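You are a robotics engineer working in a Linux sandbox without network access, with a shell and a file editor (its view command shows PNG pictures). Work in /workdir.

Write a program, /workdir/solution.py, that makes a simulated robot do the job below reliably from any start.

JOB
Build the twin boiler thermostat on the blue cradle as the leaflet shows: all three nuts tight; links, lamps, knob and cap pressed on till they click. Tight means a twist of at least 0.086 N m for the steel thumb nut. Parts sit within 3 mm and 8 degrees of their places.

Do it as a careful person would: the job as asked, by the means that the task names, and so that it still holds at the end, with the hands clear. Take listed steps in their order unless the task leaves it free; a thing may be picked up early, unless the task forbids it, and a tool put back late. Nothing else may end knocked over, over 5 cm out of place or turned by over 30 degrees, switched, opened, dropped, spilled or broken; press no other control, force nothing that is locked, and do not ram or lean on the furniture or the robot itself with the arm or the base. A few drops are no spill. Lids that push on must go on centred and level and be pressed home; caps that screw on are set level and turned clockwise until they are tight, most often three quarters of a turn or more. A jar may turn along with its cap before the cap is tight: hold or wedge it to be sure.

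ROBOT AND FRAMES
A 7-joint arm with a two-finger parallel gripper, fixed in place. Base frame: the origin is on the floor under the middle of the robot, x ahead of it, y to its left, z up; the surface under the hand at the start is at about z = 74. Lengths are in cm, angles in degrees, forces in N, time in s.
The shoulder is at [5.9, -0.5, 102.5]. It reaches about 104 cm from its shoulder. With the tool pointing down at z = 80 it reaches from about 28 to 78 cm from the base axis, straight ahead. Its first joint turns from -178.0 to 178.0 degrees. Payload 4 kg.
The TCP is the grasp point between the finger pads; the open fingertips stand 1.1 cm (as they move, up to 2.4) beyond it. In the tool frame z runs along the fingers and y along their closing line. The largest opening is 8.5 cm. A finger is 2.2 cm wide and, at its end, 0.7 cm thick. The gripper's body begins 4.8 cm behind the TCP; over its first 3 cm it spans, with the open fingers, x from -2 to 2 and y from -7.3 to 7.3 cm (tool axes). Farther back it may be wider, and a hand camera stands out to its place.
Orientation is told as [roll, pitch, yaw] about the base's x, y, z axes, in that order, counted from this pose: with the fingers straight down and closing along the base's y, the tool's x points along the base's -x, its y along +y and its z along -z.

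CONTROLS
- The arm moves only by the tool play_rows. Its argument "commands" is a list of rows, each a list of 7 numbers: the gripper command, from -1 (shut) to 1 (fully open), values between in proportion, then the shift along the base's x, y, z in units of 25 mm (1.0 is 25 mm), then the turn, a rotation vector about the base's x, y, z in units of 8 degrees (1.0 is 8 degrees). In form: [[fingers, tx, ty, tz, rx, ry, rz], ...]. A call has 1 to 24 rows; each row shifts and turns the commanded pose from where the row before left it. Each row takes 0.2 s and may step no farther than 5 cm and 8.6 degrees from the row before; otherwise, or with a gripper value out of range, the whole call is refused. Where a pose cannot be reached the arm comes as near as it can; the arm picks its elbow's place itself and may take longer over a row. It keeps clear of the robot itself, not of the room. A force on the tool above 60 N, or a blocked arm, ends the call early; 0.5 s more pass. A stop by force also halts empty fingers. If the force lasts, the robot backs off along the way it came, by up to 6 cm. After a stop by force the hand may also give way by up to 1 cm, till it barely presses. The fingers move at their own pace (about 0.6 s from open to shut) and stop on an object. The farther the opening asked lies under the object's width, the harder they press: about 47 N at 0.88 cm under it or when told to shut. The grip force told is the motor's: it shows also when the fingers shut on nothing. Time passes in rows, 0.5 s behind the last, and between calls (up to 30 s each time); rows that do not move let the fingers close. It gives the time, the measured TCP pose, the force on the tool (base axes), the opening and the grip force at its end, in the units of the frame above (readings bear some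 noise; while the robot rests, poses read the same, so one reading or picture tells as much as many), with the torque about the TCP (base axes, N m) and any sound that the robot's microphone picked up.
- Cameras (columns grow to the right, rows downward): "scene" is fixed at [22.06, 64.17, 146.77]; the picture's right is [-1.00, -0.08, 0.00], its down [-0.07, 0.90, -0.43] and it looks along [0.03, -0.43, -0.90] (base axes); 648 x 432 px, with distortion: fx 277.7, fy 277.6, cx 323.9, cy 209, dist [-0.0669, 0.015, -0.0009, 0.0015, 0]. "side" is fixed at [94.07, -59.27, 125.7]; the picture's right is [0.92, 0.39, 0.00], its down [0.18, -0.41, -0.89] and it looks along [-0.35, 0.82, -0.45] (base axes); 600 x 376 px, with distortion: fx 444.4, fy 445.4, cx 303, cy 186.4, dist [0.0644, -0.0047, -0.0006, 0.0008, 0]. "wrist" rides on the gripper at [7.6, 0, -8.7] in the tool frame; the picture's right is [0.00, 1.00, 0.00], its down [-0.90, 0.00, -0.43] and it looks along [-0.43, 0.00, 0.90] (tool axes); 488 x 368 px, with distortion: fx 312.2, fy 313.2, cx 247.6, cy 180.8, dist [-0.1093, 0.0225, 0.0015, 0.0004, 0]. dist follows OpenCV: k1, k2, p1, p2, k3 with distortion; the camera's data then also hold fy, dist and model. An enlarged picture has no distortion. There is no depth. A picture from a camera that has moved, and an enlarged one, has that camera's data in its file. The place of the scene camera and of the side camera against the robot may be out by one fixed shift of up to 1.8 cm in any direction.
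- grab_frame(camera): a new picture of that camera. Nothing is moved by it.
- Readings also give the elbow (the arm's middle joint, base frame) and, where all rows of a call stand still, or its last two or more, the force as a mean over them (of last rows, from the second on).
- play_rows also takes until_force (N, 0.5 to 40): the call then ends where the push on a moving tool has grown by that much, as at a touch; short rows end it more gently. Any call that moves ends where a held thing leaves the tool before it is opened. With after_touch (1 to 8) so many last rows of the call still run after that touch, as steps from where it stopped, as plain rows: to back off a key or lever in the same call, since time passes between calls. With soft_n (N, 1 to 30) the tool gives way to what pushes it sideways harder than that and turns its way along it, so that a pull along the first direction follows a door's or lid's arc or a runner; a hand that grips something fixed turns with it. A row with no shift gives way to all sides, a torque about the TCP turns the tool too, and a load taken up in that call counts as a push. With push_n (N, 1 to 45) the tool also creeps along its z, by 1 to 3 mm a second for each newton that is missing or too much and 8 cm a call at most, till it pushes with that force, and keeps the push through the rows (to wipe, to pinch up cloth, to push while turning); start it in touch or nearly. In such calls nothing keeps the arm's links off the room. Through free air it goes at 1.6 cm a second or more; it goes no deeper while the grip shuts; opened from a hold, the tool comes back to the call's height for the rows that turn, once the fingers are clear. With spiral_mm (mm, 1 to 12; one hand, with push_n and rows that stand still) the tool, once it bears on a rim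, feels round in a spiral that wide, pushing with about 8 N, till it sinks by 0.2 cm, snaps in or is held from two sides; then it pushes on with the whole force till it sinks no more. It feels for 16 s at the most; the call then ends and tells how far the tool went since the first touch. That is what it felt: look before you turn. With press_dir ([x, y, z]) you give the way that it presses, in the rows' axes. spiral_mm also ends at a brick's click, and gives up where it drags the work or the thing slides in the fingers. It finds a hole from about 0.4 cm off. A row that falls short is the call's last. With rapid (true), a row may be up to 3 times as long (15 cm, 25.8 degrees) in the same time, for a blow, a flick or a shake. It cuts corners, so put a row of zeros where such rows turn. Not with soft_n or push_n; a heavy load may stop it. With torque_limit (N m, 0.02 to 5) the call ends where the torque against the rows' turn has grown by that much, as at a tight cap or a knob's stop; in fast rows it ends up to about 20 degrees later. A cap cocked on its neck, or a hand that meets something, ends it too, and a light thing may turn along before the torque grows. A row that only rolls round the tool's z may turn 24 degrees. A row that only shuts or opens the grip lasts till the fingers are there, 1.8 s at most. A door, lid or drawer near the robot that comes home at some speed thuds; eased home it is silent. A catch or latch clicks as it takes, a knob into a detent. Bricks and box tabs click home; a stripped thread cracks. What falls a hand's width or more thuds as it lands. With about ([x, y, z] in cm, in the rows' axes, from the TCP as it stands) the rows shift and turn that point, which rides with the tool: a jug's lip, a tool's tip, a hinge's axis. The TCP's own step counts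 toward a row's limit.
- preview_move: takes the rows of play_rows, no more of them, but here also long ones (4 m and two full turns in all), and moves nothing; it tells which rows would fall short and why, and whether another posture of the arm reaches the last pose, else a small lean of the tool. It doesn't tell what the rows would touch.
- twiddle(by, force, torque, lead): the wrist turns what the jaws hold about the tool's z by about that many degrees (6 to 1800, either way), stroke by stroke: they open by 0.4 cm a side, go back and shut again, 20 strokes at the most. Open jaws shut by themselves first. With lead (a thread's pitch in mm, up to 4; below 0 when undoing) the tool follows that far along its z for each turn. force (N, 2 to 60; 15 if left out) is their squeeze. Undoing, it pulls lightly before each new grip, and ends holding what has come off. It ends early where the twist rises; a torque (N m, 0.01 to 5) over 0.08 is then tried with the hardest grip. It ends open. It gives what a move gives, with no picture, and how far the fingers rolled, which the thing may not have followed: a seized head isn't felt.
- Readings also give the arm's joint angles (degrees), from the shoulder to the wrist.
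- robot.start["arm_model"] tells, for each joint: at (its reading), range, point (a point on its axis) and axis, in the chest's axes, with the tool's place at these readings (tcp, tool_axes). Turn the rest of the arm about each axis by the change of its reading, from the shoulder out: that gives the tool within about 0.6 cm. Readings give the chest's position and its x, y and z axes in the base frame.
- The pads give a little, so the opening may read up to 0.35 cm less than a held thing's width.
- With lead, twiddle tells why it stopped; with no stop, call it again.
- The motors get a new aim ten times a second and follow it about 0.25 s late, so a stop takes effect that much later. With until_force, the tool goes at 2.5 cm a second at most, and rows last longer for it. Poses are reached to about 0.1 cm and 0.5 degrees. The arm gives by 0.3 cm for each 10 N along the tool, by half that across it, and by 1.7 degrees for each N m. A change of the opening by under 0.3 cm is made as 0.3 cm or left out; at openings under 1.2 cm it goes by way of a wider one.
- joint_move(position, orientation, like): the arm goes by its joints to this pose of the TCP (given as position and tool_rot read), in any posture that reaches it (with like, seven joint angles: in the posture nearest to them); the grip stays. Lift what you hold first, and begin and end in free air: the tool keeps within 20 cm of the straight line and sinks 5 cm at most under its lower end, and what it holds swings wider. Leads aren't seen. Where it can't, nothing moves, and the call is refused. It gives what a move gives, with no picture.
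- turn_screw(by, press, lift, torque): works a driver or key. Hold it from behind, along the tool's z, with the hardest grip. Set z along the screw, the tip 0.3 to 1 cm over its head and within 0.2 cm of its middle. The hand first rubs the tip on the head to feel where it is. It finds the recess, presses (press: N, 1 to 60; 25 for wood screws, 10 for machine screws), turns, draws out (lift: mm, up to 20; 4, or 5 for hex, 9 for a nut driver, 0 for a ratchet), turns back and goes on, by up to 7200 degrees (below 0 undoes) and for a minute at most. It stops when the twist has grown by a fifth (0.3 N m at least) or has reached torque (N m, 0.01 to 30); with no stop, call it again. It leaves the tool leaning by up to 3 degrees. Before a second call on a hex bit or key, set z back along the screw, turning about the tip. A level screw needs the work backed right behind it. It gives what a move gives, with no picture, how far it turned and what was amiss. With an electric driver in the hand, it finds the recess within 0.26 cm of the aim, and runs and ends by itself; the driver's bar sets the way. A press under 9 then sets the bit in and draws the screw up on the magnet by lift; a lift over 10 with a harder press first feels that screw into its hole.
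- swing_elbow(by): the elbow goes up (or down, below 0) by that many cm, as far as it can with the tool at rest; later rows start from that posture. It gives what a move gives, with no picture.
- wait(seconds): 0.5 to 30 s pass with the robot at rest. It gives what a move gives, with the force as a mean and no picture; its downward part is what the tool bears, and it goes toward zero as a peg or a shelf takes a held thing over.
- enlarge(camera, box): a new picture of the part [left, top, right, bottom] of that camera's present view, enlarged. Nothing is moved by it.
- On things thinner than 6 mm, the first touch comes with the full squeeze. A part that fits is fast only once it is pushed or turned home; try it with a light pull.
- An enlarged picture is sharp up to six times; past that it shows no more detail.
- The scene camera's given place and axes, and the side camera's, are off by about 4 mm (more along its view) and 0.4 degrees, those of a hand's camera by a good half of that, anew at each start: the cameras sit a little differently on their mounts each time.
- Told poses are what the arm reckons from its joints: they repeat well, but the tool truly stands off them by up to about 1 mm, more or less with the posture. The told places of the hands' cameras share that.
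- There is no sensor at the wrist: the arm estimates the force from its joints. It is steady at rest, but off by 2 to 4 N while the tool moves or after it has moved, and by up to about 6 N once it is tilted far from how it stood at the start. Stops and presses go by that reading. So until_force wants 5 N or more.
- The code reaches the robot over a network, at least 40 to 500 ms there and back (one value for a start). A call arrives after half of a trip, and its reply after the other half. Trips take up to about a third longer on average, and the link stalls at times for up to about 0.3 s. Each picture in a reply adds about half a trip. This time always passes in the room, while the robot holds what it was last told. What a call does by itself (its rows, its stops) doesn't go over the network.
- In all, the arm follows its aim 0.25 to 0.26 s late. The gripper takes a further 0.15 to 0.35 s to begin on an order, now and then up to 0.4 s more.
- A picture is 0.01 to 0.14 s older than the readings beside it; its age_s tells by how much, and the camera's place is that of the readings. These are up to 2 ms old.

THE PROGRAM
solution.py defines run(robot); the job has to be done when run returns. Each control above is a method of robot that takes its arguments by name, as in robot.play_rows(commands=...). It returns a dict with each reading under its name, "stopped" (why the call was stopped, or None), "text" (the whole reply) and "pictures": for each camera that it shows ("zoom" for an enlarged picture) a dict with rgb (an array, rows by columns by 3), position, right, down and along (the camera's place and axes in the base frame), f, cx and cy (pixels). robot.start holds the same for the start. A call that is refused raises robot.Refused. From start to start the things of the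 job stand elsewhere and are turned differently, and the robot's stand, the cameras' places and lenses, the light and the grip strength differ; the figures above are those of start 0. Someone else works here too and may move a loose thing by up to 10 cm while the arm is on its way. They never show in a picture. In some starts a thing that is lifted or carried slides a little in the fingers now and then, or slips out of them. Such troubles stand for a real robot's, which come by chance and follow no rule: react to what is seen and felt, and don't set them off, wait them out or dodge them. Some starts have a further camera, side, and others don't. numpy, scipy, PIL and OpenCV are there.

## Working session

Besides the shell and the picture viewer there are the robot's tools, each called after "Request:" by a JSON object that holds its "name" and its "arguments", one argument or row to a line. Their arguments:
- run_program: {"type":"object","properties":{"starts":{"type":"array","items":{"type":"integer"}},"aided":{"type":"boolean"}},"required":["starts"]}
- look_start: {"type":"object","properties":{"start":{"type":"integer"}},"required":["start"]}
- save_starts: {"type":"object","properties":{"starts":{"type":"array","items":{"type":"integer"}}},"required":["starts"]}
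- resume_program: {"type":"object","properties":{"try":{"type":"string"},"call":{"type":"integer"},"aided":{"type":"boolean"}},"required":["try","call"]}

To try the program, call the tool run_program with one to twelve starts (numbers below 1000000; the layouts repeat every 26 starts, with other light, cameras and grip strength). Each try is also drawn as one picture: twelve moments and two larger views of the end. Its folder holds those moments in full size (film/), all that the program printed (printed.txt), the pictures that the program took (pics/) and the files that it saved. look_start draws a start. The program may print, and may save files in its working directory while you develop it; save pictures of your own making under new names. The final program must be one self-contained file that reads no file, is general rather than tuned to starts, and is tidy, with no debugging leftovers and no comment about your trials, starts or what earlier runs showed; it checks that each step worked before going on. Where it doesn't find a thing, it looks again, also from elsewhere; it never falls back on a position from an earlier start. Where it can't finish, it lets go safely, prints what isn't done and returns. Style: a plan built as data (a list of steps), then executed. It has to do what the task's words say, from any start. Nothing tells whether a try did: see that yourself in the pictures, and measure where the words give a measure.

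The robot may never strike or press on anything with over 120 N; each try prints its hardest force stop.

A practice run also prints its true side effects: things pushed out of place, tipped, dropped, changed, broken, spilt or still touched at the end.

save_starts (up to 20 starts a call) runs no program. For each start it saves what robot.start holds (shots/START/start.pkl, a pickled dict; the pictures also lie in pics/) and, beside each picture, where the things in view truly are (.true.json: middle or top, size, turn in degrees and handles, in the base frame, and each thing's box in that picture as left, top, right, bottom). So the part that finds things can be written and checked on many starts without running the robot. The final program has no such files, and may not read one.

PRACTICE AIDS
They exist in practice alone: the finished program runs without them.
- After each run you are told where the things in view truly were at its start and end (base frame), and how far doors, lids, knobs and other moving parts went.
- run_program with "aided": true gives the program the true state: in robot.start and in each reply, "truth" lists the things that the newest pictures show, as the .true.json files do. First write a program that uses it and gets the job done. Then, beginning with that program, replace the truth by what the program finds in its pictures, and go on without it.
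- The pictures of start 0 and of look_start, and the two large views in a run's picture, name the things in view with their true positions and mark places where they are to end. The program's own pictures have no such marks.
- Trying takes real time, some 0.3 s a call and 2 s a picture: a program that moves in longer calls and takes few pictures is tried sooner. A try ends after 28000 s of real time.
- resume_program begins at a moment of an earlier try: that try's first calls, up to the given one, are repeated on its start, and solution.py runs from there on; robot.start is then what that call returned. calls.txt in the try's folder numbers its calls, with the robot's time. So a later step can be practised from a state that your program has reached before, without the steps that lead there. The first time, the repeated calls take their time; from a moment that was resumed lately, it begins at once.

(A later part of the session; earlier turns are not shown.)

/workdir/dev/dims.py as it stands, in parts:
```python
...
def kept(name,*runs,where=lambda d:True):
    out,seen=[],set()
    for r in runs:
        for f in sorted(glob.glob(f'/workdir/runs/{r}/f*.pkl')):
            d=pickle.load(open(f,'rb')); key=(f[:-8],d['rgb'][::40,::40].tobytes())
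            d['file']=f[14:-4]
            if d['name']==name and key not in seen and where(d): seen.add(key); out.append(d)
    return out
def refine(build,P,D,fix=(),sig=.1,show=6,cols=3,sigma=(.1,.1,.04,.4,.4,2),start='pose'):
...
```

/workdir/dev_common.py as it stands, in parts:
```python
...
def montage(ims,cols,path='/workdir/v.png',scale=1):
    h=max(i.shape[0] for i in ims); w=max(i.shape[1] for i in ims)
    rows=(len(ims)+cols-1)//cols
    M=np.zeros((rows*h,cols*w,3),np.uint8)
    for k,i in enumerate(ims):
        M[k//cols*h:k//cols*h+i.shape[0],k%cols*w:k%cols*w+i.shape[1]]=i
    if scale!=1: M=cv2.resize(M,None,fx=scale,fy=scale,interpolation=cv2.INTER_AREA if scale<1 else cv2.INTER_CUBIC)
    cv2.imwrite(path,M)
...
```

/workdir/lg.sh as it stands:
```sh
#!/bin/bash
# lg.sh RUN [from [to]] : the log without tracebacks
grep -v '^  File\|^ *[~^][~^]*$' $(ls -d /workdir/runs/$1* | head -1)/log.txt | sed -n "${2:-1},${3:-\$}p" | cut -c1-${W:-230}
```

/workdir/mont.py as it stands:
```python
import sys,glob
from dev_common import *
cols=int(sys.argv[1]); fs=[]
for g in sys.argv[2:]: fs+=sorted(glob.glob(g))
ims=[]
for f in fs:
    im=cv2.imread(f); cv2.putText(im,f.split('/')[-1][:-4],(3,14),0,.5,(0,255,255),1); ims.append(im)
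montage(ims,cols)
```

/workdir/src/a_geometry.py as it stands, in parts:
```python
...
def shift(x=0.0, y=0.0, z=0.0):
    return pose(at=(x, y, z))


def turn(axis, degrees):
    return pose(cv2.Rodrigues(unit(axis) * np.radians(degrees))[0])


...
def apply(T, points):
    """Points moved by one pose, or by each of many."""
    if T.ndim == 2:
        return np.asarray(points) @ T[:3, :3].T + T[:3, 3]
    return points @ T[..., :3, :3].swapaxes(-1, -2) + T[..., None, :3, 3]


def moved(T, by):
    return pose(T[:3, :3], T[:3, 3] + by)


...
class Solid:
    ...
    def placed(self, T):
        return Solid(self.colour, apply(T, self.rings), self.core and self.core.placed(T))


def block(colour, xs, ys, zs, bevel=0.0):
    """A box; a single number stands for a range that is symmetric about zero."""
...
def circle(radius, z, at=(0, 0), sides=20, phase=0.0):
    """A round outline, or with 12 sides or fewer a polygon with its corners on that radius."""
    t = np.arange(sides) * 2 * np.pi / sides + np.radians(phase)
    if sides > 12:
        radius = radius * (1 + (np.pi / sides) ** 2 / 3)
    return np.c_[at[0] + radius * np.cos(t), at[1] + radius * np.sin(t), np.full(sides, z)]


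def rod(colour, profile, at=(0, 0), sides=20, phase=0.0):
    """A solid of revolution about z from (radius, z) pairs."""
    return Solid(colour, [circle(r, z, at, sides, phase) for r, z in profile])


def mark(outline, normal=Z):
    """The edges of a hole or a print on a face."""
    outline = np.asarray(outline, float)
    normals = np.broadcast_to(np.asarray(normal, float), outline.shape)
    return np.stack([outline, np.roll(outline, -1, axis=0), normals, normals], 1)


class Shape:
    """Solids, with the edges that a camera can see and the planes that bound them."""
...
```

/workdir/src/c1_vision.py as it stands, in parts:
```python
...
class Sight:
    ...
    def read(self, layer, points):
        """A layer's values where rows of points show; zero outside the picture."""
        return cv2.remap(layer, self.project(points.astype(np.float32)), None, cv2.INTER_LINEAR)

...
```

```bash
cd /workdir; W=170 ./lg.sh 021_start6 > /tmp/l.txt; grep -n "STATE\|^ *!" /tmp/l.txt | head -40; awk '/^STATE 3/,0' /tmp/l.txt | head -120
```

```text
48:   ! bring the plate slipped out of the fingers
49:  ! carry the plate slipped out of the fingers
50: ! do the plate slipped out of the fingers
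51:STATE 0 call 37
84:STATE 1 call 60
111:STATE 2 call 77
139:STATE 3 call 95
154:! bring the gland slipped out of the fingers
155:! carry the gland slipped out of the fingers
156:! do the gland slipped out of the fingers
204:! inspect the gland does not sit in its place
205:! set the gland does not sit in its place
206:! do the gland does not sit in its place
218:! take the fingers did not close on the gland as they should
219:! carry the fingers did not close on the gland as they should
220:! do the fingers did not close on the gland as they should
231:! examine the gland is not where it was
232:! take the gland is not where it was
233:! carry the gland is not where it was
234:! do the gland is not where it was
253:! do the gland is not to be seen
266:! do the gland is not to be seen
352:! carry the gland could not be turned the right way
353:! do the gland could not be turned the right way
420:! carry the gland could not be turned the right way
421:! do the gland could not be turned the right way
STATE 3 call 95
> do left gland (176s)
> carry gland (176s)
> take gland (176s)
#96 play 24  t168 [63.88, 11.73, 91.96] e [  7.54 -14.79  -9.05] F [0.1, -0.9, -2.4] w 3.95 0.0 j3 -13 
#97 play 24  t174 [71.42, -3.07, 91.97] e [ 0.    0.01 -9.06] F [0.6, -1.4, -2.0] w 3.91 0.0 j3 9 
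#98 play 4  t175 [71.47, -2.98, 82.93] e [-0.05 -0.08 -0.02] F [0.6, -2.2, -0.9] w 3.95 0.0 j3 8 
f022 gland q0.76 s0.64 v0.94 [-0.02  0.17  0.34  0.27  0.48 -1.  ]
f023 gland q0.74 s0.61 v0.94 [ 0.02 -0.02 -0.    0.    0.   -0.07]
#100 play 1  t177 [71.38, -2.92, 80.7] e [0.05 0.02 0.11] F [0.5, -1.3, -1.3] w 3.91 0.1 j3 9 
#101 play 5 {'until_force': 9} t178 [71.49, -2.92, 78.35] e [-0.06  0.02 -0.04] F [1.1, -1.5, -1.4] w 3.95 0.1 j3 9 
#102 play 2  t180 [71.49, -2.93, 78.37] e [-0.06  0.03 -0.06] F [1.3, -1.6, -0.9] w 3.0 41.9 j3 9 
#103 play 4  t181 [71.53, -2.92, 79.88] e [-0.1   0.02 -0.07] F [1.6, -0.8, -2.7] w 3.0 41.5 j3 9 
> bring (190s)
#104 play 24  t186 [53.52, 5.87, 89.04] e [-7.79 24.72 -0.95] F [0.5, -1.1, -1.5] w 2.03 0.1 j3 -3 heard: thud stopped in row 20: the held thing left the tool; the comman
! bring the gland slipped out of the fingers
! carry the gland slipped out of the fingers
! do the gland slipped out of the fingers
> do left gland (195s)
> look_round (195s)
#105 play 7  t188 [48.52, 5.23, 100.75] e [-0.01  0.02  0.06] F [2.3, -0.7, -0.6] w 2.03 0.0 j3 -7 
#106 play 2  t190 [48.5, 5.22, 100.74] e [0.01 0.02 0.05] F [2.3, -0.7, -0.4] w 8.51 0.0 j3 -7 
find gland (False,) [0.12, 0.1, 0.1] [38.33  3.75 74.97] [0. 0. 1.]
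find gland (True,) [0.14, 0.13, 0.12] [33.5   5.22 75.52] [ 0.87 -0.5  -0.  ]
stock: dropped [] missing ['gland']
> survey (202s)
#110 play 7  t195 [55.51, 6.98, 107.51] e [ 0.05 -0.01 -0.  ] F [2.1, -1.0, -1.3] w 8.51 0.0 j3 -7 
#114 play 12  t198 [43.18, 33.51, 107.47] e [ 0.01 -0.02  0.04] F [-0.1, -0.9, -0.4] w 8.51 0.1 j3 -21 
#118 play 12  t202 [18.04, 48.55, 107.49] e [0.07 0.01 0.02] F [1.1, -1.3, -0.1] w 8.51 0.0 j3 -34 
#122 play 9  t205 [18.17, 68.92, 106.59] e [-0.03 -0.05 -0.01] F [-0.1, -0.5, -1.5] w 8.51 0.1 j3 -29 
#126 play 13  t210 [46.18, 57.28, 106.56] e [-0.07  0.01  0.02] F [0.8, -0.9, -0.8] w 8.51 0.1 j3 -24 
#130 play 13  t214 [67.76, 32.78, 106.62] e [-0.01  0.05 -0.04] F [1.7, 0.1, -1.9] w 8.51 0.0 j3 -18 
#134 play 13  t218 [75.9, 2.41, 106.61] e [-0.01  0.03 -0.03] F [0.7, -2.5, -1.1] w 8.51 0.1 j3 -12 
find gland (False,) [0.18, 0.18, 0.17] [ 5.3  24.87 75.05] [0. 0. 1.]
find gland (True,) [0.28, 0.28, 0.28] [-2.35 97.48 75.34] [-0.32  0.95 -0.  ]
stock: dropped [] missing ['gland']
> carry gland (238s)
> take gland (238s)
#138 play 11  t228 [74.87, -7.3, 82.83] e [ 0.04 -0.01  0.08] F [1.6, -1.3, -2.2] w 3.95 0.0 j3 1 
f024 gland q0.76 s0.64 v0.94 [-0.01  0.15  0.35  0.32  0.42 -1.34]
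f025 gland q0.75 s0.61 v0.94 [ 0.02 -0.02  0.    0.    0.   -0.06]
#140 play 1  t230 [74.94, -7.16, 80.78] e [-0.02 -0.01  0.03] F [0.6, -1.0, -2.0] w 3.95 0.1 j3 1 
#141 play 5 {'until_force': 9} t231 [74.91, -7.15, 78.29] e [ 0.01 -0.02  0.02] F [0.4, -0.5, -1.1] w 3.95 0.2 j3 1 
#142 play 2  t233 [74.92, -7.16, 78.34] e [ 0.   -0.01 -0.03] F [0.4, -0.8, -0.8] w 3.0 39.8 j3 1 
#143 play 4  t234 [74.95, -7.14, 79.87] e [-0.03 -0.03 -0.06] F [1.2, -2.1, -0.9] w 3.0 41.0 j3 1 
> bring (251s)
#144 play 24  t240 [53.76, 8.08, 89.04] e [-7.98 22.46 -0.99] F [1.5, -1.0, -1.0] w 3.0 40.0 j3 -18 
#145 play 24  t245 [36.91, 21.24, 89.0] e [ 8.87  9.3  -0.95] F [2.2, -1.4, -1.0] w 3.0 40.6 j3 -50 
#146 play 9  t248 [45.73, 30.62, 88.0] e [ 0.05 -0.08  0.05] F [-0.3, -1.9, -0.6] w 3.0 39.9 j3 -49 
f026 plate q0.74 s0.76 v0.44 [-0.02  0.01  0.01  0.    0.01 -0.04]
f027 gland q0.58 s0.53 v0.93 [-0.02 -0.04  0.   -0.09  0.61 -0.18]
f028 gland q0.63 s0.63 v0.94 [-0.2  -0.04  0.26  0.15 -0.63 -0.07]
#149 play 1  t249 [45.59, 30.76, 88.06] e [ 0.08 -0.06 -0.04] F [-0.6, -1.8, -0.8] w 3.0 40.7 j3 -49 
#150 play 2  t250 [45.66, 30.65, 87.15] e [0.01 0.05 0.02] F [-0.4, -1.5, -0.9] w 3.0 40.2 j3 -48 
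> set left gland (270s)
#151 play 16 {'until_force': 7} t253 [45.69, 30.71, 86.56] e [-0.02 -0.03 -1.77] F [0.1, -1.2, 0.0] w 3.0 40.3 j3 -48 stopped in row 8: TOUCH
= lower 1.19
#152 play 3 {'push_n': 12, 'spiral_mm': 3, 'press_dir': [0, 0, -1]} t258 [45.55, 30.99, 85.18] e [ 0.14 -0.28  1.38] F [-0.2, 0.2, -0.4] w 3.0 40.7 j3 -47 the tool went s
#153 play 3 {'until_force': 7} t260 [45.56, 31.01, 85.18] e [-0.01 -0.02 -0.41] F [-0.5, 0.8, -0.6] w 3.0 40.4 j3 -47 stopped in row 3: TOUCH
= lower -0.19
#154 play 2  t261 [45.56, 31.01, 85.18] e [0. 0. 0.] F [-0.5, 0.7, -1.0] w 3.69 0.1 j3 -47 
#155 play 4  t262 [45.65, 30.97, 90.13] e [-0.05  0.03  0.05] F [0.7, -2.6, -1.4] w 3.69 0.1 j3 -49 
f029 gland q0.50 s0.28 v0.88 [ 0.05 -0.01  0.    0.17 -0.01  0.22]
f030 gland q0.51 s0.28 v0.90 [ 0.13 -0.01 -0.13 -0.13 -0.05 -3.68]
f031 gland q0.50 s0.27 v0.90 [-0.01  0.06 -0.   -0.   -0.   -0.47]
! inspect the gland does not sit in its place
! set the gland does not sit in its place
! do the gland does not sit in its place
> do left gland (288s)
> carry gland (288s)
> take gland (288s)
#158 play 3  t265 [45.89, 30.6, 90.12] e [-0.06 -0.02 -0.04] F [2.1, -2.1, -0.4] w 3.95 0.0 j3 -48 
f032 gland q0.50 s0.26 v0.90 [ 0.21 -0.23  0.11  0.13  0.09 -1.21]
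f033 gland q0.49 s0.25 v0.90 [ 0.02 -0.03  0.    0.    0.   -0.52]
#160 play 1  t266 [46.02, 30.35, 87.58] e [ 0.03 -0.04  0.01] F [3.0, -2.1, -0.3] w 3.95 0.1 j3 -46 
#161 play 5 {'until_force': 9} t268 [46.05, 30.32, 85.08] e [-0.   -0.01  0.01] F [0.5, 0.2, -0.8] w 3.95 0.0 j3 -45 
#162 play 2  t269 [46.05, 30.31, 85.09] e [-0.  0. -0.] F [0.8, 0.1, -0.7] w 2.07 0.0 j3 -45 
#163 play 2  t270 [46.05, 30.32, 85.09] e [-0.   -0.01 -0.  ] F [0.6, 0.2, -0.8] w 3.95 0.1 j3 -45 
#164 play 4  t272 [46.04, 30.27, 90.08] e [0.01 0.04 0.01] F [-0.6, -1.6, -0.7] w 3.95 0.1 j3 -47 
! take the fingers did not close on the gland as they should
! carry the fingers did not close on the gland as they should
! do the fingers did not close on the gland as they should
> do left gland (294s)
> carry gland (294s)
> take gland (294s)
#165 play 24  t278 [45.98, 30.26, 91.98] e [ 0.07  0.05 -1.89] F [1.4, -1.5, 0.0] w 3.95 0.0 j3 -7 
#166 play 4  t279 [46.0, 30.36, 90.01] e [ 0.05 -0.05  0.08] F [1.6, -0.3, -0.4] w 3.95 0.1 j3 -3 
f034 gland q0.39 s0.25 v0.72 [ 1.26 -0.73 -0.19  0.06  0.05  2.91]
> examine gland (299s)
#168 play 15  t283 [41.66, 27.7, 96.0] e [-0.04  0.05 -0.04] F [0.8, -0.9, -1.0] w 3.95 0.0 j3 -27 
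#169 play 2  t285 [41.67, 27.71, 95.99] e [-0.03  0.02 -0.02] F [0.7, -0.7, -1.1] w 8.51 0.0 j3 -27 
find gland (np.False_,) []
! examine the gland is not where it was
! take the gland is not where it was
! carry the gland is not where it was
! do the gland is not where it was
> do left gland (303s)
> look_round (303s)
#171 play 4  t287 [41.54, 27.77, 100.86] e [ 0.08 -0.02 -0.05] F [1.2, -2.0, -0.6] w 8.51 0.1 j3 -30 
find gland (False,) [0.42, 0.41, 0.41] [29.91 42.08 75.04] [0.   0.01 1.  ]
find gland (False,) []
find gland (True,) []
stock: dropped [] missing ['gland']
> survey (306s)
#175 play 11  t291 [55.65, 6.88, 107.45] e [-0.09  0.09  0.06] F [1.4, -0.4, -2.1] w 8.51 0.0 j3 -16 
#179 play 12  t295 [43.17, 33.49, 107.49] e [0.02 0.   0.02] F [-0.3, -1.3, -1.5] w 8.51 0.0 j3 -31 
#183 play 12  t299 [18.05, 48.6, 107.47] e [ 0.06 -0.04  0.04] F [0.5, 0.7, -1.2] w 8.51 0.1 j3 -42 
#187 play 9  t302 [18.14, 68.89, 106.52] e [ 0.   -0.02  0.06] F [1.0, -0.8, -2.3] w 8.51 0.1 j3 -37 
#191 play 13  t306 [46.16, 57.28, 106.63] e [-0.05  0.01 -0.05] F [1.6, -0.7, -1.3] w 8.51 0.1 j3 -32 
#195 play 13  t310 [67.74, 32.76, 106.57] e [0.01 0.07 0.01] F [-0.2, -0.3, -2.0] w 8.51 0.0 j3 -27 
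#199 play 13  t314 [75.88, 2.43, 106.53] e [0.01 0.01 0.05] F [0.7, -2.3, -2.5] w 8.51 0.0 j3 -21 
find gland (False,) [0.22, 0.16, 0.16] [ 5.1  36.18 75.12] [ 0. -0.  1.]
find gland (True,) [0.32, 0.29, 0.28] [30.03 42.21 75.18] [-0.32  0.95  0.  ]
stock: dropped ['gland'] missing ['gland']
! do the gland is not to be seen
> do left gland (336s)
> survey (336s)
#203 play 10  t323 [54.47, 12.17, 107.47] e [ 0.09 -0.06  0.04] F [1.4, -1.2, -1.9] w 8.51 0.1 j3 -29 
#207 play 12  t327 [39.51, 37.25, 107.45] e [-0.02 -0.06  0.06] F [0.0, -0.5, -0.9] w 8.51 0.1 j3 -41 
#211 play 12  t331 [12.95, 49.6, 107.51] e [ 0.02 -0.04 -0.  ] F [-0.8, -0.7, -0.5] w 8.51 0.1 j3 -52 
```

```bash
cd /workdir; R=runs/021_start6; python3 mont.py 3 $R/f022.jpg $R/f026.jpg $R/f027.jpg $R/f028.jpg $R/f029.jpg $R/f032.jpg; grep "#152" $R/log.txt | cut -c1-600; ls $R | grep stock
```

```text
#152 play 3 {'push_n': 12, 'spiral_mm': 3, 'press_dir': [0, 0, -1]} t258 [45.55, 30.99, 85.18] e [ 0.14 -0.28  1.38] F [-0.2, 0.2, -0.4] w 3.0 40.7 j3 -47 the tool went since the first touch: [-0.12, 0.25, -1.4] stopped in row 3: it sank and bears again, or is held from two sides; the commanded pose is now the measured one
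stock042.pkl
stock109.pkl
stock137.pkl
stock174.pkl
stock202.pkl
stock230.pkl
stock258.pkl
```

View /workdir/v.png

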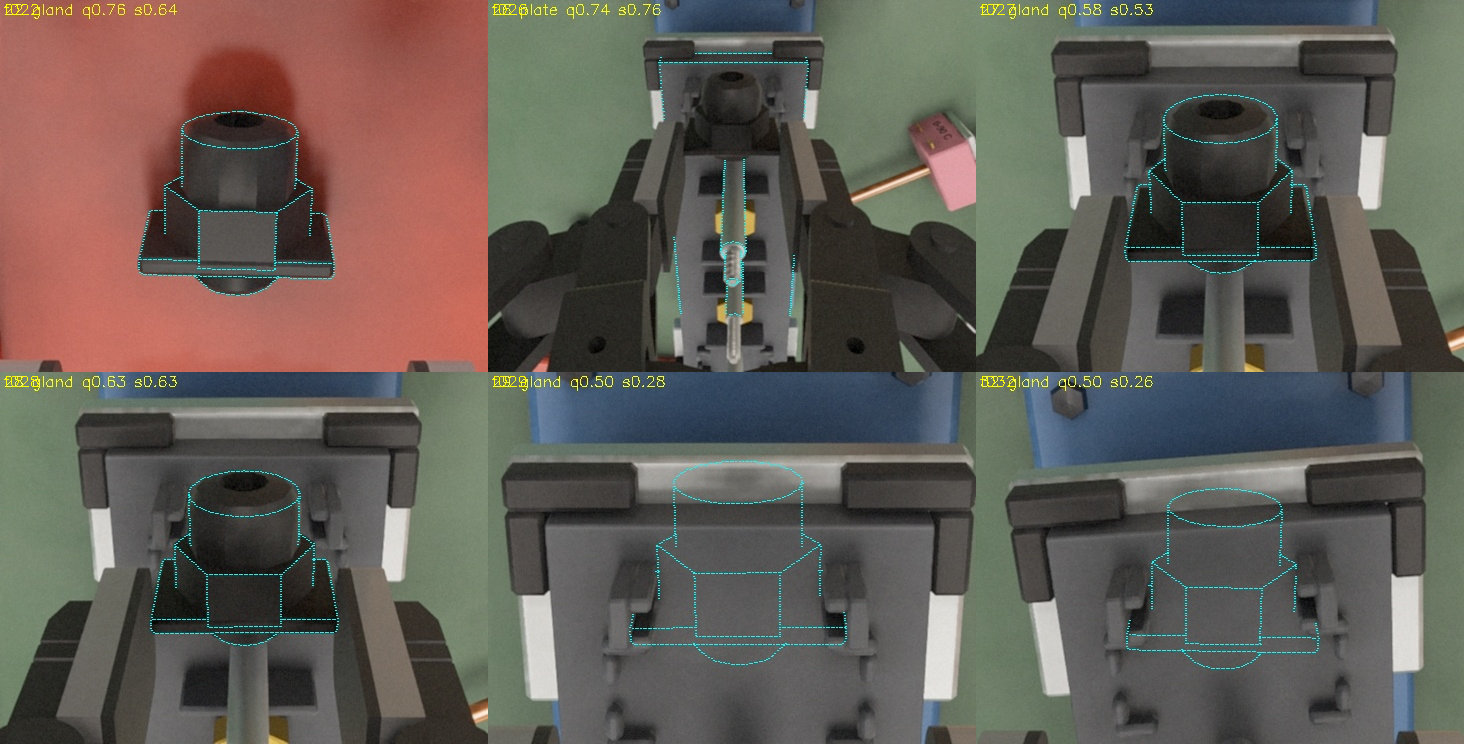

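```bash
cd /workdir; W=170 ./lg.sh 021_start2 > /tmp/l.txt; awk '/^STATE 3/,0' /tmp/l.txt | grep -v "^ *#[0-9]* play [0-9]*  t\|^ *> \(carry\|take\|bring\)" | head -130; grep "left the tool" runs/*/log.txt | cut -c1-200
```

```text
STATE 3 call 84
> do left gland (175s)
f020 gland q0.70 s0.62 v0.94 [ 0.04  0.01 -0.01  0.2   0.42  0.57]
f021 gland q0.69 s0.61 v0.94 [ 0.01 -0.01  0.    0.    0.   -0.03]
#88 play 6 {'until_force': 9} t170 [58.57, 13.48, 78.23] e [ 0.07 -0.04  0.08] F [0.1, -0.9, 0.9] w 3.95 0.0 j3 5 
! bring the gland slipped out of the fingers
! carry the gland slipped out of the fingers
! do the gland slipped out of the fingers
> do left gland (196s)
> look_round (196s)
find gland (False,) [0.6, 0.21, 0.16] [31.99 24.71 74.98] [0. 0. 1.]
stock: dropped [] missing []
f022 gland q0.67 s0.64 v0.94 [ 0.02 -0.03  0.03  0.35  0.35  0.12]
f023 gland q0.67 s0.62 v0.94 [ 0.   -0.    0.01  0.    0.   -0.02]
#101 play 5 {'until_force': 9} t201 [31.54, 25.27, 77.88] e [ 0.04 -0.04  0.04] F [0.3, 0.7, -0.1] w 3.95 0.0 j3 -1 
f024 plate q0.75 s0.77 v0.49 [-0.01 -0.04  0.01  0.    0.01  0.02]
f025 gland q0.56 s0.52 v0.92 [ 0.02  0.01  0.05 -0.1   0.31  0.13]
f026 gland q0.60 s0.60 v0.94 [-0.19  0.    0.34 -0.18 -0.86  0.05]
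> set left gland (230s)
#110 play 17 {'until_force': 7} t221 [35.19, 41.23, 85.13] e [-0.05 -0.02 -0.6 ] F [0.0, -1.0, 0.5] w 2.99 61.3 j3 -37 stopped in row 17: TOUCH
= lower -0.01
f027 gland q0.71 s0.63 v0.90 [ 0.09  0.   -0.01 -0.36 -0.52 -0.23]
= inspect -0.01
STATE 4 call 113
> do right gland (240s)
f028 gland q0.70 s0.62 v0.94 [ 0.04  0.01 -0.01  0.26  0.29 -0.51]
f029 gland q0.69 s0.61 v0.94 [ 0.01 -0.01  0.    0.    0.   -0.  ]
#118 play 6 {'until_force': 9} t240 [62.55, 9.59, 78.29] e [-0.03 -0.02  0.02] F [0.6, -0.3, 1.1] w 3.95 0.1 j3 6 
f030 plate q0.75 s0.76 v0.51 [ 0.05  0.04  0.02 -0.02  0.   -0.03]
f031 gland q0.66 s0.58 v0.93 [ 0.   -0.02  0.03  0.13 -0.56 -0.03]
f032 gland q0.66 s0.60 v0.93 [-0.03 -0.02  0.07  0.21 -0.79 -0.  ]
> set right gland (265s)
#126 play 17 {'until_force': 7} t255 [48.13, 28.18, 85.08] e [ 0.    0.01 -0.61] F [0.6, -0.2, 2.7] w 2.99 49.5 j3 6 stopped in row 17: TOUCH
= lower -0.02
f033 gland q0.74 s0.61 v0.89 [-0.04 -0.   -0.02  0.36  0.44  0.07]
= inspect -0.02
STATE 5 call 129
> do left terminal block (274s)
f034 terminal q0.78 s0.91 v0.98 [ 0.03 -0.02  0.01  0.12  0.15  0.22]
f035 terminal q0.78 s0.91 v0.98 [-0.    0.    0.    0.    0.   -0.01]
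#133 play 6 {'until_force': 9} t265 [51.52, 20.46, 77.32] e [0.02 0.02 0.03] F [-0.3, 0.8, 1.2] w 4.68 0.0 j3 5 
f036 plate q0.82 s0.81 v0.45 [-0.03 -0.08 -0.   -0.01  0.01 -0.18]
f037 terminal q0.71 s0.74 v0.80 [ 0.02  0.03  0.04 -0.15  0.51  0.03]
f038 terminal q0.71 s0.74 v0.80 [ 0.02  0.03  0.04 -0.2   0.57 -0.  ]
> set left terminal block (297s)
#141 play 10 {'until_force': 7} t281 [36.34, 40.06, 84.17] e [ 0.02 -0.07 -0.54] F [0.9, 0.7, -0.5] w 3.59 61.2 j3 4 stopped in row 10: TOUCH
= lower -0.03
f039 terminal q0.86 s0.92 v0.70 [-0.01  0.    0.01  0.    0.14 -0.11]
= inspect 0.01
STATE 6 call 144
> do right terminal block (304s)
f040 terminal q0.76 s0.90 v0.98 [ 0.04  0.02  0.02  0.03  0.06 -0.12]
f041 terminal q0.76 s0.91 v0.98 [-0.    0.    0.01  0.    0.   -0.01]
#148 play 6 {'until_force': 9} t293 [55.12, 16.97, 77.23] e [-0.03  0.    0.12] F [1.0, 1.6, -0.1] w 4.63 0.1 j3 5 
f042 plate q0.78 s0.80 v0.47 [ 0.03  0.02  0.   -0.    0.   -0.01]
f043 terminal q0.43 s0.73 v0.74 [-0.01 -0.02  0.25 -0.02  0.24  0.24]
f044 terminal q0.44 s0.75 v0.74 [-0.04 -0.02  0.3  -0.05  0.6   0.28]
> set right terminal block (329s)
#157 play 10 {'until_force': 7} t309 [46.99, 29.35, 84.53] e [-0.03 -0.01 -0.7 ] F [0.7, 1.3, 1.2] w 3.59 61.1 j3 -38 stopped in row 8: TOUCH
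= lower 0.12
f045 terminal q0.81 s0.94 v0.71 [0.02 0.05 0.04 0.1  0.06 0.08]
= inspect 0.04
STATE 7 call 160
> do left link (335s)
f046 link q0.80 s0.89 v1.00 [ 0.01 -0.04  0.01  0.52  0.64 -1.14]
f047 link q0.79 s0.87 v1.00 [-0.    0.   -0.    0.    0.   -0.11]
#165 play 6 {'until_force': 9} t325 [46.99, 15.93, 77.17] e [-0.03 -0.05  0.03] F [0.4, 1.0, 0.9] w 3.64 0.1 j3 3 
f048 plate q0.77 s0.75 v0.44 [-0.03 -0.03 -0.02 -0.01 -0.    0.08]
f049 terminal q0.82 s0.91 v0.69 [-0.01  0.02  0.01 -0.01  0.04 -0.17]
f050 link q0.33 s0.79 v0.98 [ 0.05  0.04 -0.1   0.12 -0.27 -0.12]
f051 link q0.34 s0.81 v0.98 [-0.07 -0.    0.05 -0.04  2.96 -0.25]
> press left link (364s)
#174 play 12 {'until_force': 7} t339 [36.38, 40.19, 86.52] e [-0.06 -0.07 -1.44] F [0.3, 0.6, 2.5] w 2.6 54.0 j3 0 stopped in row 6: TOUCH
= lower 0.84
#175 play 3 {'push_n': 12, 'spiral_mm': 3, 'press_dir': [0, 0, -1]} t342 [36.4, 40.05, 85.92] e [-0.02  0.14  0.6 ] F [-0.2, -0.6, 1.2] w 2.6 53.6 j3 0 the tool went sinc
#176 play 6 {'until_force': 7} t344 [36.41, 40.06, 85.92] e [-0.01 -0.01 -0.84] F [-0.1, -0.3, 1.1] w 2.6 53.7 j3 0 stopped in row 5: TOUCH
= lower 0.24
#177 play 9 {'until_force': 22} t347 [36.39, 40.09, 85.92] e [ 0.02 -0.03 -1.72] F [0.6, 1.1, 1.6] w 2.6 53.9 j3 1 stopped in row 8: TOUCH
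#178 play 13 {'until_force': 40} t350 [36.38, 40.13, 85.34] e [ 0.01 -0.04 -1.86] F [-8.2, -7.9, 36.1] w 2.6 54.3 j3 1 
f052 link q0.81 s0.86 v0.88 [ 0.1   0.   -0.25 -0.78 -0.7  -0.45]
= inspect 0.15
> press_with_tips link (403s)
#187 play 16 {'until_force': 30} t364 [36.36, 40.06, 86.96] e [ 0.   -0.04 -1.89] F [0.8, 0.1, 3.2] w 0.0 51.4 j3 1 stopped in row 16: TOUCH
#188 play 8 {'until_force': 40} t367 [36.34, 40.12, 86.83] e [ 0.02 -0.06 -2.16] F [0.3, -0.1, 3.3] w 0.0 51.6 j3 1 heard: snap stopped in row 8: TOUCH
= press_with_tips 1.0
STATE 8 call 189
> do right link (417s)
f053 link q0.78 s0.85 v1.00 [ 0.12 -0.13 -0.    0.22  0.01  0.27]
f054 link q0.77 s0.81 v1.00 [-0.01  0.    0.01  0.    0.   -0.03]
#194 play 5 {'until_force': 9} t381 [50.57, 12.3, 77.15] e [-0.02  0.04  0.06] F [-0.8, 1.0, 0.2] w 3.59 0.1 j3 -34 
f055 plate q0.82 s0.85 v0.46 [ 0.04  0.04 -0.    0.   -0.    0.08]
f056 terminal q0.73 s0.91 v0.77 [ 0.04 -0.01  0.03  0.07  0.03  0.02]
f057 link q0.26 s0.81 v0.98 [ 0.    0.01 -0.    0.18 -0.05 -0.01]
f058 link q0.28 s0.91 v0.98 [-0.13 -0.01  0.18  0.16  3.42 -0.03]
> press right link (443s)
#203 play 12 {'until_force': 7} t395 [46.92, 29.5, 85.9] e [-0.05 -0.02 -0.49] F [1.4, 0.2, 1.2] w 2.6 51.3 j3 -37 stopped in row 12: TOUCH
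= lower -0.06
#204 play 8 {'until_force': 22} t398 [46.95, 29.53, 85.89] e [-0.03 -0.03 -1.41] F [-0.3, 0.7, 2.9] w 2.6 51.6 j3 -37 stopped in row 8: TOUCH
#205 play 11 {'until_force': 40} t401 [46.96, 29.49, 85.63] e [-0.01  0.04 -1.87] F [-6.9, -6.6, 35.8] w 2.6 51.4 j3 -36 heard: snap
f059 link q0.81 s0.90 v0.81 [-0.03  0.1   0.01  0.9   0.8  -0.09]
= inspect 0.01
STATE 9 call 211
> do control thermostat (471s)
> examine control (471s)
find control (np.True_,) [0.72, 0.66, 0.39] [46.3  40.19 75.36] [-1.   -0.02 -0.01]
f060 control q0.70 s0.57 v0.91 [ 0.06  0.02  0.02  0.29 -0.27 -0.4 ]
f061 control q0.69 s0.55 v0.91 [-0.01 -0.01  0.    0.   -0.    0.2 ]
#218 play 5 {'until_force': 9} t426 [48.94, 36.27, 77.33] e [-0.01 -0.02 -0.08] F [-1.4, -0.8, 0.4] w 1.64 0.1 j3 -34 
f062 rack q1.00 s0.99 v0.01 [-0.22 -0.24 -0.01  0.    0.01 -0.31]
f063 control q0.65 s0.62 v0.93 [-0.09 -0.02  0.09  0.08  0.93  0.1 ]
f064 control q0.72 s0.69 v0.93 [-0.16 -0.01  0.18  0.02  3.03  0.07]
Traceback (most recent call last):
TypeError: can't multiply sequence by non-int of type 'numpy.bool'

runs/018_start6/log.txt:   #39 play 8  t74 [57.94, 29.64, 85.43] F [0.2, -1.7, -1.0] M [0.19, 0.12, 0.14] w 4.92 0.1 j3 2 stopped in row 8: the held thing left the tool; the commanded pose is now the 
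runs/021_start2/log.txt:#92 play 24  t184 [28.24, 29.29, 91.96] e [ 6.91 11.98 -3.95] F [1.1, 0.4, -0.1] w 2.03 0.0 j3 -41 heard: thud stopped in row 24: the held thing left the tool; the commanded po
runs/021_start6/log.txt:   #37 play 14  t70 [27.33, 36.03, 85.98] e [ 19.32 -17.78  -0.32] F [1.2, -0.5, 0.7] w 4.92 0.0 j3 -5 stopped in row 5: the held thing left the tool; the commanded pose is now
runs/021_start6/log.txt:#104 play 24  t186 [53.52, 5.87, 89.04] e [-7.79 24.72 -0.95] F [0.5, -1.1, -1.5] w 2.03 0.1 j3 -3 heard: thud stopped in row 20: the held thing left the tool; the commanded po
```

```bash
cd /workdir; cat dev/dims.py; cat mont.py
```

```text
from dev.lib import *
import inspect
_src=open('/workdir/src/c1_vision.py').read(); _a=_src.index('def outline('); _b=_src.index('def surface(')
exec(_src[_a:_b].replace('def outline(','def outline2(').replace('return Outline(points, pixels, normals, slopes, weight[edge[k]])','return Outline(points, pixels, normals, slopes, weight[edge[k]]), edge[k], share[seen]'))
def sight_of(d): return Sight(d,d['camera'],[(hand_shape(round(d['width'],1),True,False),d['tool'])],d['cast'])
def kept(name,*runs,where=lambda d:True):
    out,seen=[],set()
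    for r in runs:
        for f in sorted(glob.glob(f'/workdir/runs/{r}/f*.pkl')):
            d=pickle.load(open(f,'rb')); key=(f[:-8],d['rgb'][::40,::40].tobytes())
            d['file']=f[14:-4]
            if d['name']==name and key not in seen and where(d): seen.add(key); out.append(d)
    return out
def refine(build,P,D,fix=(),sig=.1,show=6,cols=3,sigma=(.1,.1,.04,.4,.4,2),start='pose'):
    P=dict(P); P0=dict(P); names=[k for k in P if k not in fix]; n=len(names); S=[sight_of(d) for d in D]
    Ts=[d[start] for d in D]; V=np.zeros((len(D),6)); x=np.zeros(n)
    O=[[(SHAPES[a],b) for a,b in d['others']] for d in D]
    for lv,w in ((1,4),(1,3),(0,4),(0,3),(0,2),(0,2),(0,1.5)):
        sh=build(P); Dv=np.array([(build({**P,k:P[k]+1e-4}).edges[:,:2]-sh.edges[:,:2])/1e-4 for k in names])
        rows=[];res=[];wt=[]
        for i,s in enumerate(S):
            T=stepped(Ts[i],V[i],np.eye(3),apply(Ts[i],sh.middle))[0]; o,e,sr=outline2(sh,T,s,O[i],500)
            if len(o.points)<5: continue
            r,st=s.nearest_edges(o.pixels,o.normals,w,lv); J=np.zeros((len(r),n+6*len(D)))
            J[:,:n]=np.einsum('pij,ij->ip',Dv[:,e,0]*(1-sr)[:,None]+Dv[:,e,1]*sr[:,None],o.slopes@T[:3,:3])
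            J[:,n+6*i:n+6*i+6]=np.c_[o.slopes,np.radians(np.cross(o.points-apply(T,sh.middle),o.slopes))]
            rows.append(J); res.append(r); wt.append(st**2*o.weight*min(1,100/len(r)))
        J=np.vstack(rows); r=np.concatenate(res); wt=np.concatenate(wt); pri=1/np.r_[np.full(n,sig),np.tile(sigma,len(D))]**2
        cur=np.r_[x,V.ravel()]; st=np.zeros(len(cur)); c=max(1,w*2**lv*.45)
        for _ in range(6):
            W=wt/(1+((r-J@st)/c)**2)/c**2; H=(J*W[:,None]).T@J+np.diag(pri); st=np.linalg.solve(H,J.T@(W*r)-pri*cur)
        x+=st[:n]; V+=st[n:].reshape(-1,6)
        for k,v in zip(names,x): P[k]=P0[k]+v
    sd=np.sqrt(np.diag(np.linalg.inv(H))); e=np.abs(r-J@st)
    print(len(D),'pics med %.2f'%np.median(e[wt>.02]),' '.join('%s=%.3f%s'%(k,P[k],'?' if s>.015 else '') for k,s in zip(names,sd)),'dz',V[:,2].round(2))
    sh=build(P)
    return [overlay(S[i],[(sh,stepped(Ts[i],V[i],np.eye(3),apply(Ts[i],sh.middle))[0])],1.5) for i in np.linspace(0,len(D)-1,min(show,len(D))).astype(int)]
import sys,glob
from dev_common import *
cols=int(sys.argv[1]); fs=[]
for g in sys.argv[2:]: fs+=sorted(glob.glob(g))
ims=[]
for f in fs:
    im=cv2.imread(f); cv2.putText(im,f.split('/')[-1][:-4],(3,14),0,.5,(0,255,255),1); ims.append(im)
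montage(ims,cols)
```

```bash
cd /workdir; cat > t.py <<'EOF'
from dev.dims import *
D = kept('gland', '021*', '018*', '015*')
print(len(D), [d['file'][4:].replace('start','') for d in D])
ims=[]
for d in D[:24]:
    im=(255*(d['rgb'][...,::-1]/255.)**(1/2.0)).astype(np.uint8).copy(); cv2.putText(im,d['file'],(3,14),0,.5,(0,255,255)); ims.append(cv2.resize(im[:,60:428],None,fx=.8,fy=.8,interpolation=cv2.INTER_AREA))
montage(ims,6)
EOF
python3 t.py
```

```text
46 ['2/f020', '2/f022', '2/f025', '2/f027', '2/f028', '2/f031', '2/f033', '6/f022', '6/f024', '6/f027', '6/f029', '6/f030', '6/f032', '6/f034', '6/f035', '6/f037', '6/f039', '6/f041', '6/f043', '6/f045', '6/f047', '6/f049', '6/f051', '6/f053', '6/f055', '6/f057', '6/f059', '6/f061', '6/f063', '6/f065', '2/f020', '2/f023', '2/f025', '2/f026', '2/f029', '2/f031', '6/f031', '6/f034', '6/f036', '6/f037', '6/f040', '6/f042', '2/f017', '2/f020', '2/f022', '2/f025']
```

View /workdir/v.png

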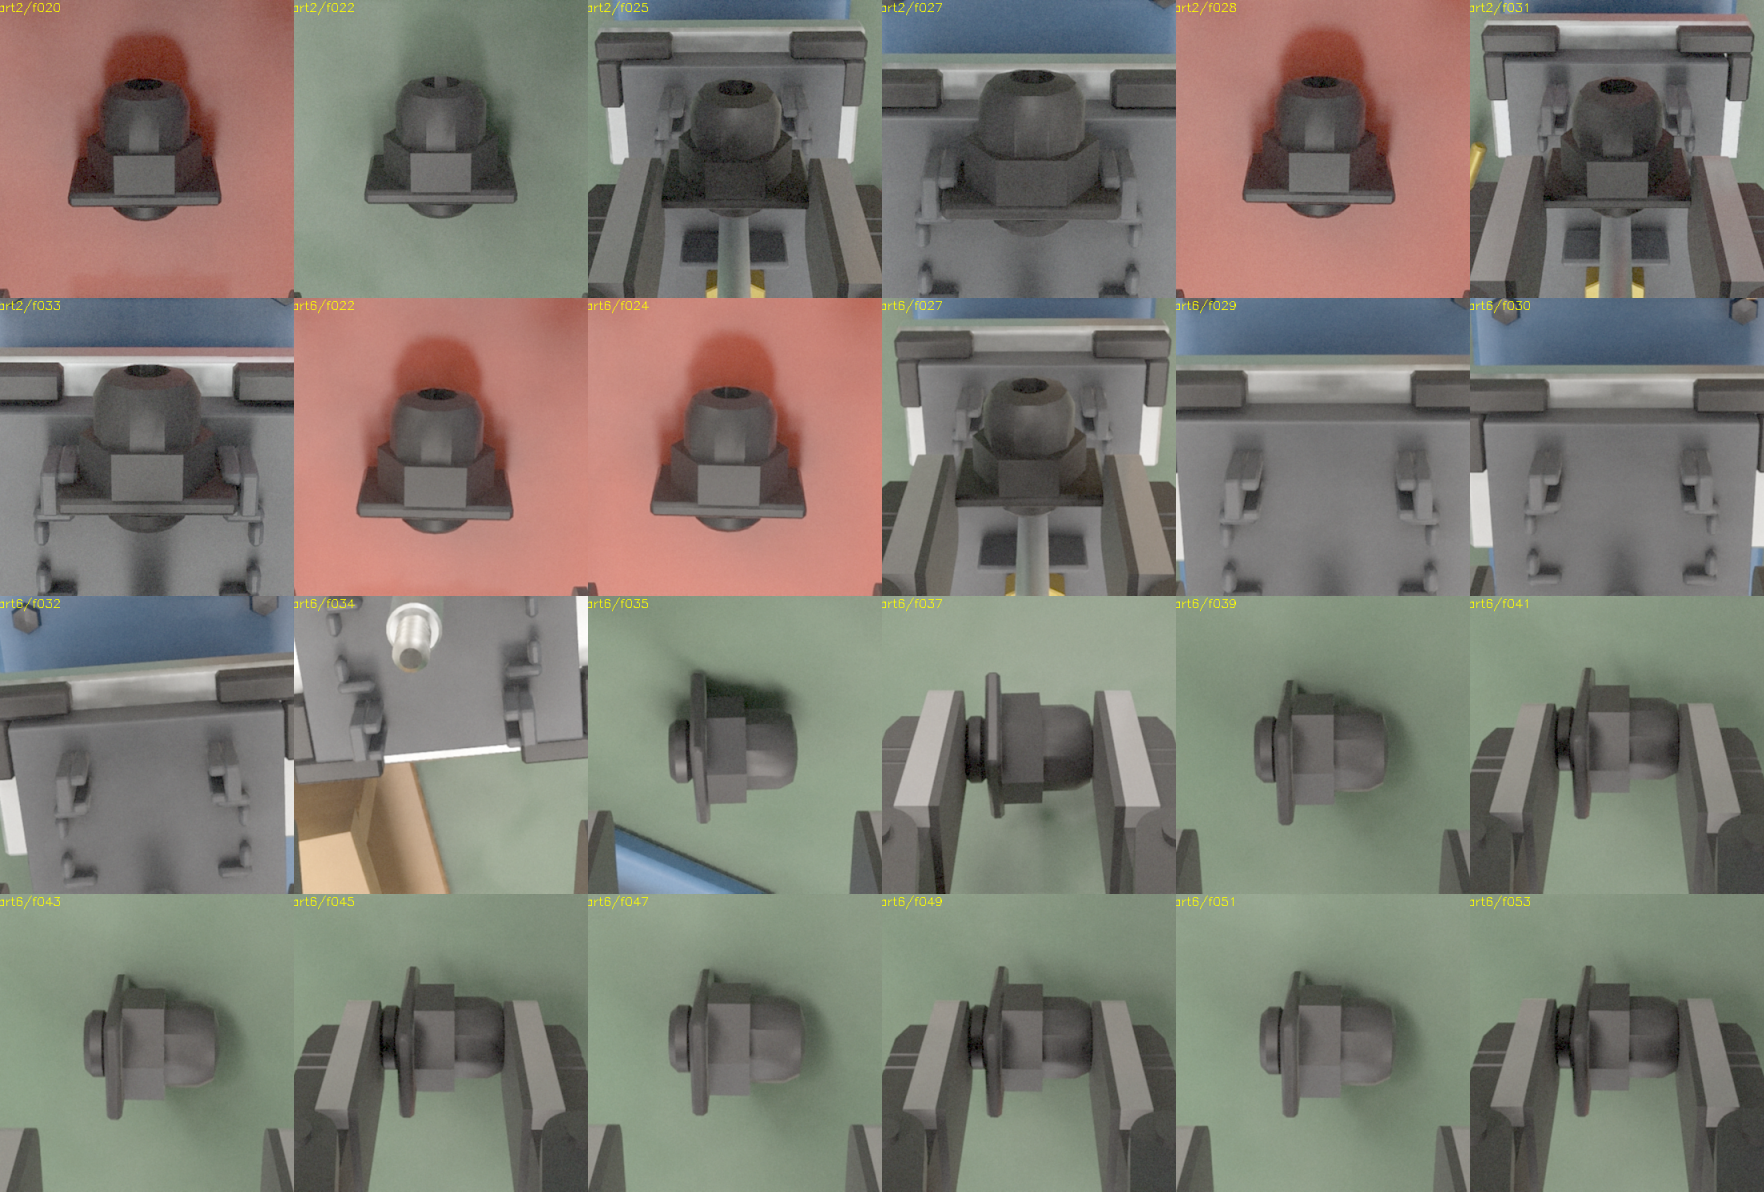

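```bash
cd /workdir; cat > t.py <<'EOF'
from dev.dims import *
D = kept('gland', '021*', '018*', '015*')
bad = ['021_start6/f029','021_start6/f030','021_start6/f032','021_start6/f034']
D = [d for d in D if d['file'] not in bad and not (d['file'].startswith('021_start6') and d['file'][-3:]>'045')]
def build(P):
    g = types.SimpleNamespace(**P)
    parts = [rod("black", [(g.b0, -g.bx), (g.b1, -g.bx+g.bc), (g.b1, -0.2)]),
             rod("black", [(g.hr, 0), (g.hr, g.hx)], sides=6, phase=30),
             rod("black", [(g.dr, 0.5), (g.dr, g.d1), (g.fr, g.d2)])]
    T = shift(z=g.cz) @ turn(Y, 90)
    return Shape([block("black", g.t, g.w, (0, g.h), 0.05)] + [s.placed(T) for s in parts], [mark(apply(T, circle(g.hole, g.d2, sides=14)), X), mark(apply(T, circle(g.fr, g.d2)), X)])
import types
P=dict(b0=.58,b1=.69,bx=.65,bc=.12,hr=1.158,hx=1.0,dr=.885,d1=1.55,fr=.68,d2=2.05,cz=1.0,t=.14,w=1.49,h=2.0,hole=.36)
for d in D:
    if d['leeway'][0][2]<.3 and abs(d['pose'][2,3]-74.4)<.45 and d['width']>3.5: d['pose']=moved(d['pose'],(d['T'][2,3]-d['pose'][2,3])*Z) if abs(d['T'][2,3]-74.4)<.01 else d['pose']
    if d['width']<3.1: d['pose']=d['T']
ims=refine(build,P,D,fix=('cz','h'),show=12,sigma=(.12,.12,.06,1,1,2))
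montage([i[:,60:428] for i in ims],4)
EOF
python3 t.py
```

```text
32 pics med 0.41 b0=0.537 b1=0.687 bx=0.630 bc=0.143 hr=1.161 hx=0.985 dr=0.894 d1=1.683 fr=0.721 d2=1.979 t=0.109 w=1.506 hole=0.717 dz [-0.01  0.01 -0.07  0.03  0.    0.01  0.03  0.02  0.03 -0.03  0.01  0.    0.02  0.01  0.02  0.02 -0.01 -0.01 -0.04 -0.01  0.01  0.02  0.01 -0.07  0.02  0.02 -0.04 -0.01
  0.01 -0.03  0.   -0.02]
```

View /workdir/v.png

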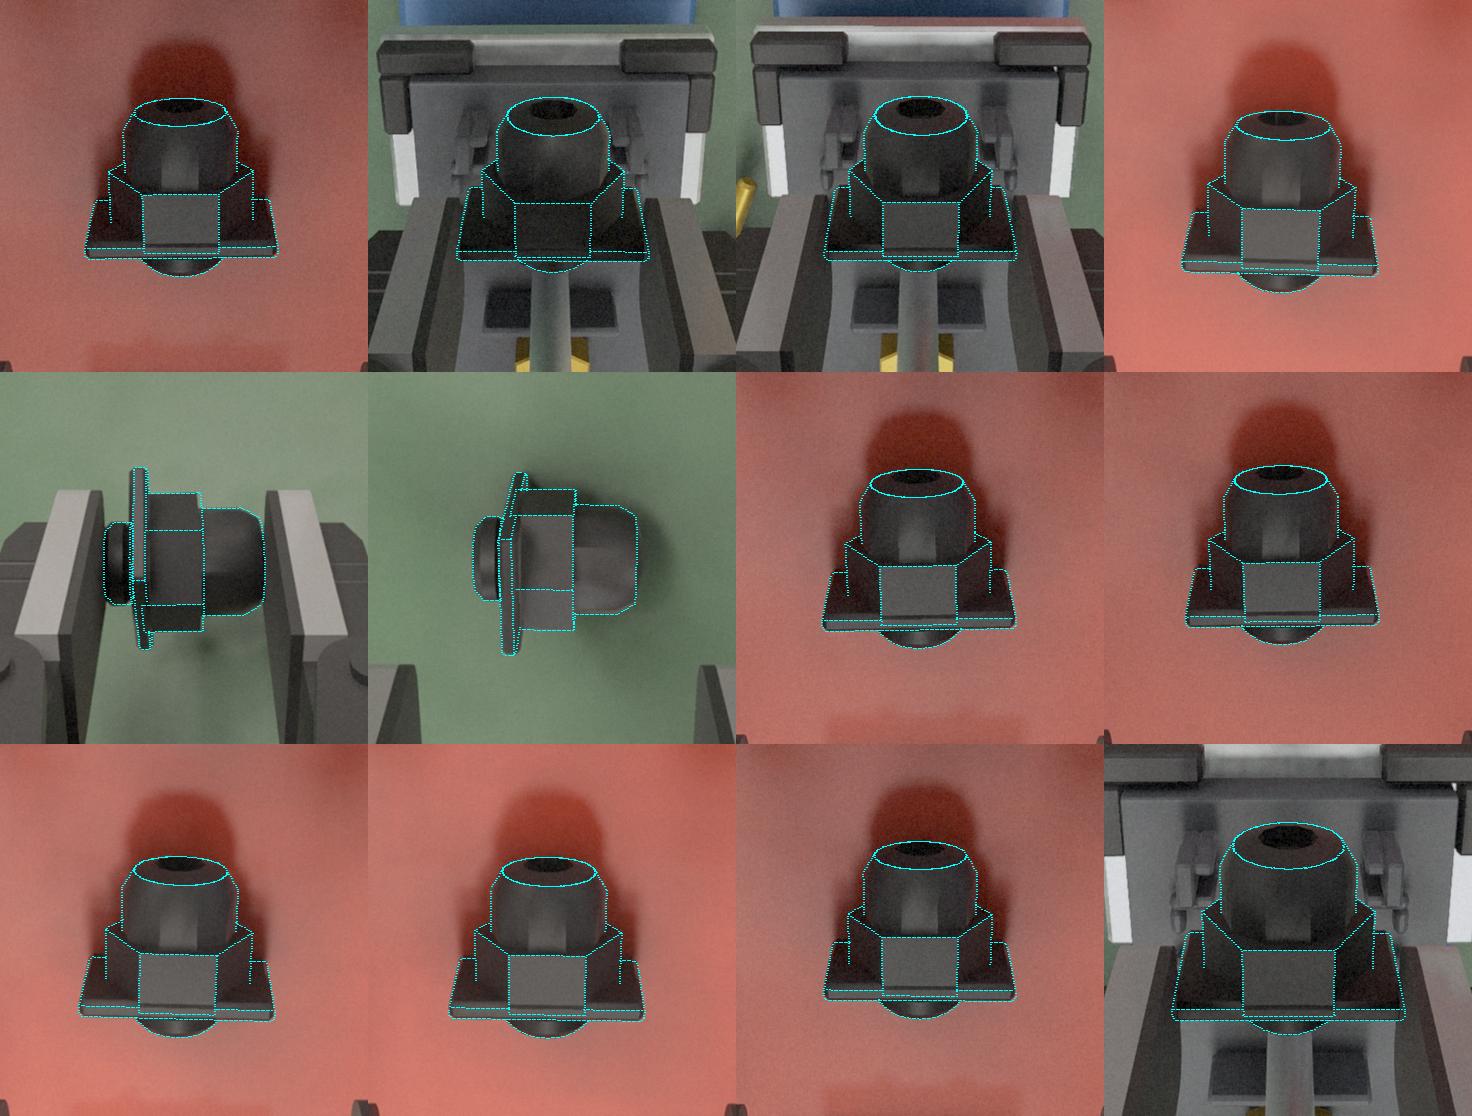

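```bash
cd /workdir; python3 - <<'EOF'
s=open('t.py').read()
s=s.replace("P=dict(b0=.58,b1=.69,bx=.65,bc=.12,hr=1.158,hx=1.0,dr=.885,d1=1.55,fr=.68,d2=2.05,cz=1.0,t=.14,w=1.49,h=2.0,hole=.36)","P=dict(b0=.537,b1=.687,bx=.64,bc=.143,hr=1.161,hx=.99,dr=.894,d1=1.683,fr=.721,d2=1.98,cz=1.0,t=.145,w=1.5,h=2.0,hole=.37)")
s=s.replace("fix=('cz','h'),show=12","fix=('cz','h','t','hole'),show=12").replace("montage([i[:,60:428] for i in ims],4)","montage([cv2.resize(ims[k][60:320,114:374],None,fx=1.6,fy=1.6,interpolation=cv2.INTER_CUBIC) for k in (1,3,4,5,7,11)],3)")
open('t.py','w').write(s)
EOF
python3 t.py
```

```text
32 pics med 0.49 b0=0.533 b1=0.686 bx=0.674 bc=0.146 hr=1.160 hx=0.938 dr=0.894 d1=1.640 fr=0.727 d2=1.934 w=1.492 dz [-0.01  0.   -0.07  0.04 -0.01  0.    0.    0.01  0.02 -0.04  0.01 -0.01  0.02  0.01  0.02  0.04 -0.01 -0.01 -0.04 -0.02  0.01  0.    0.   -0.07  0.03  0.01 -0.04 -0.01
 -0.   -0.02 -0.01 -0.03]
```

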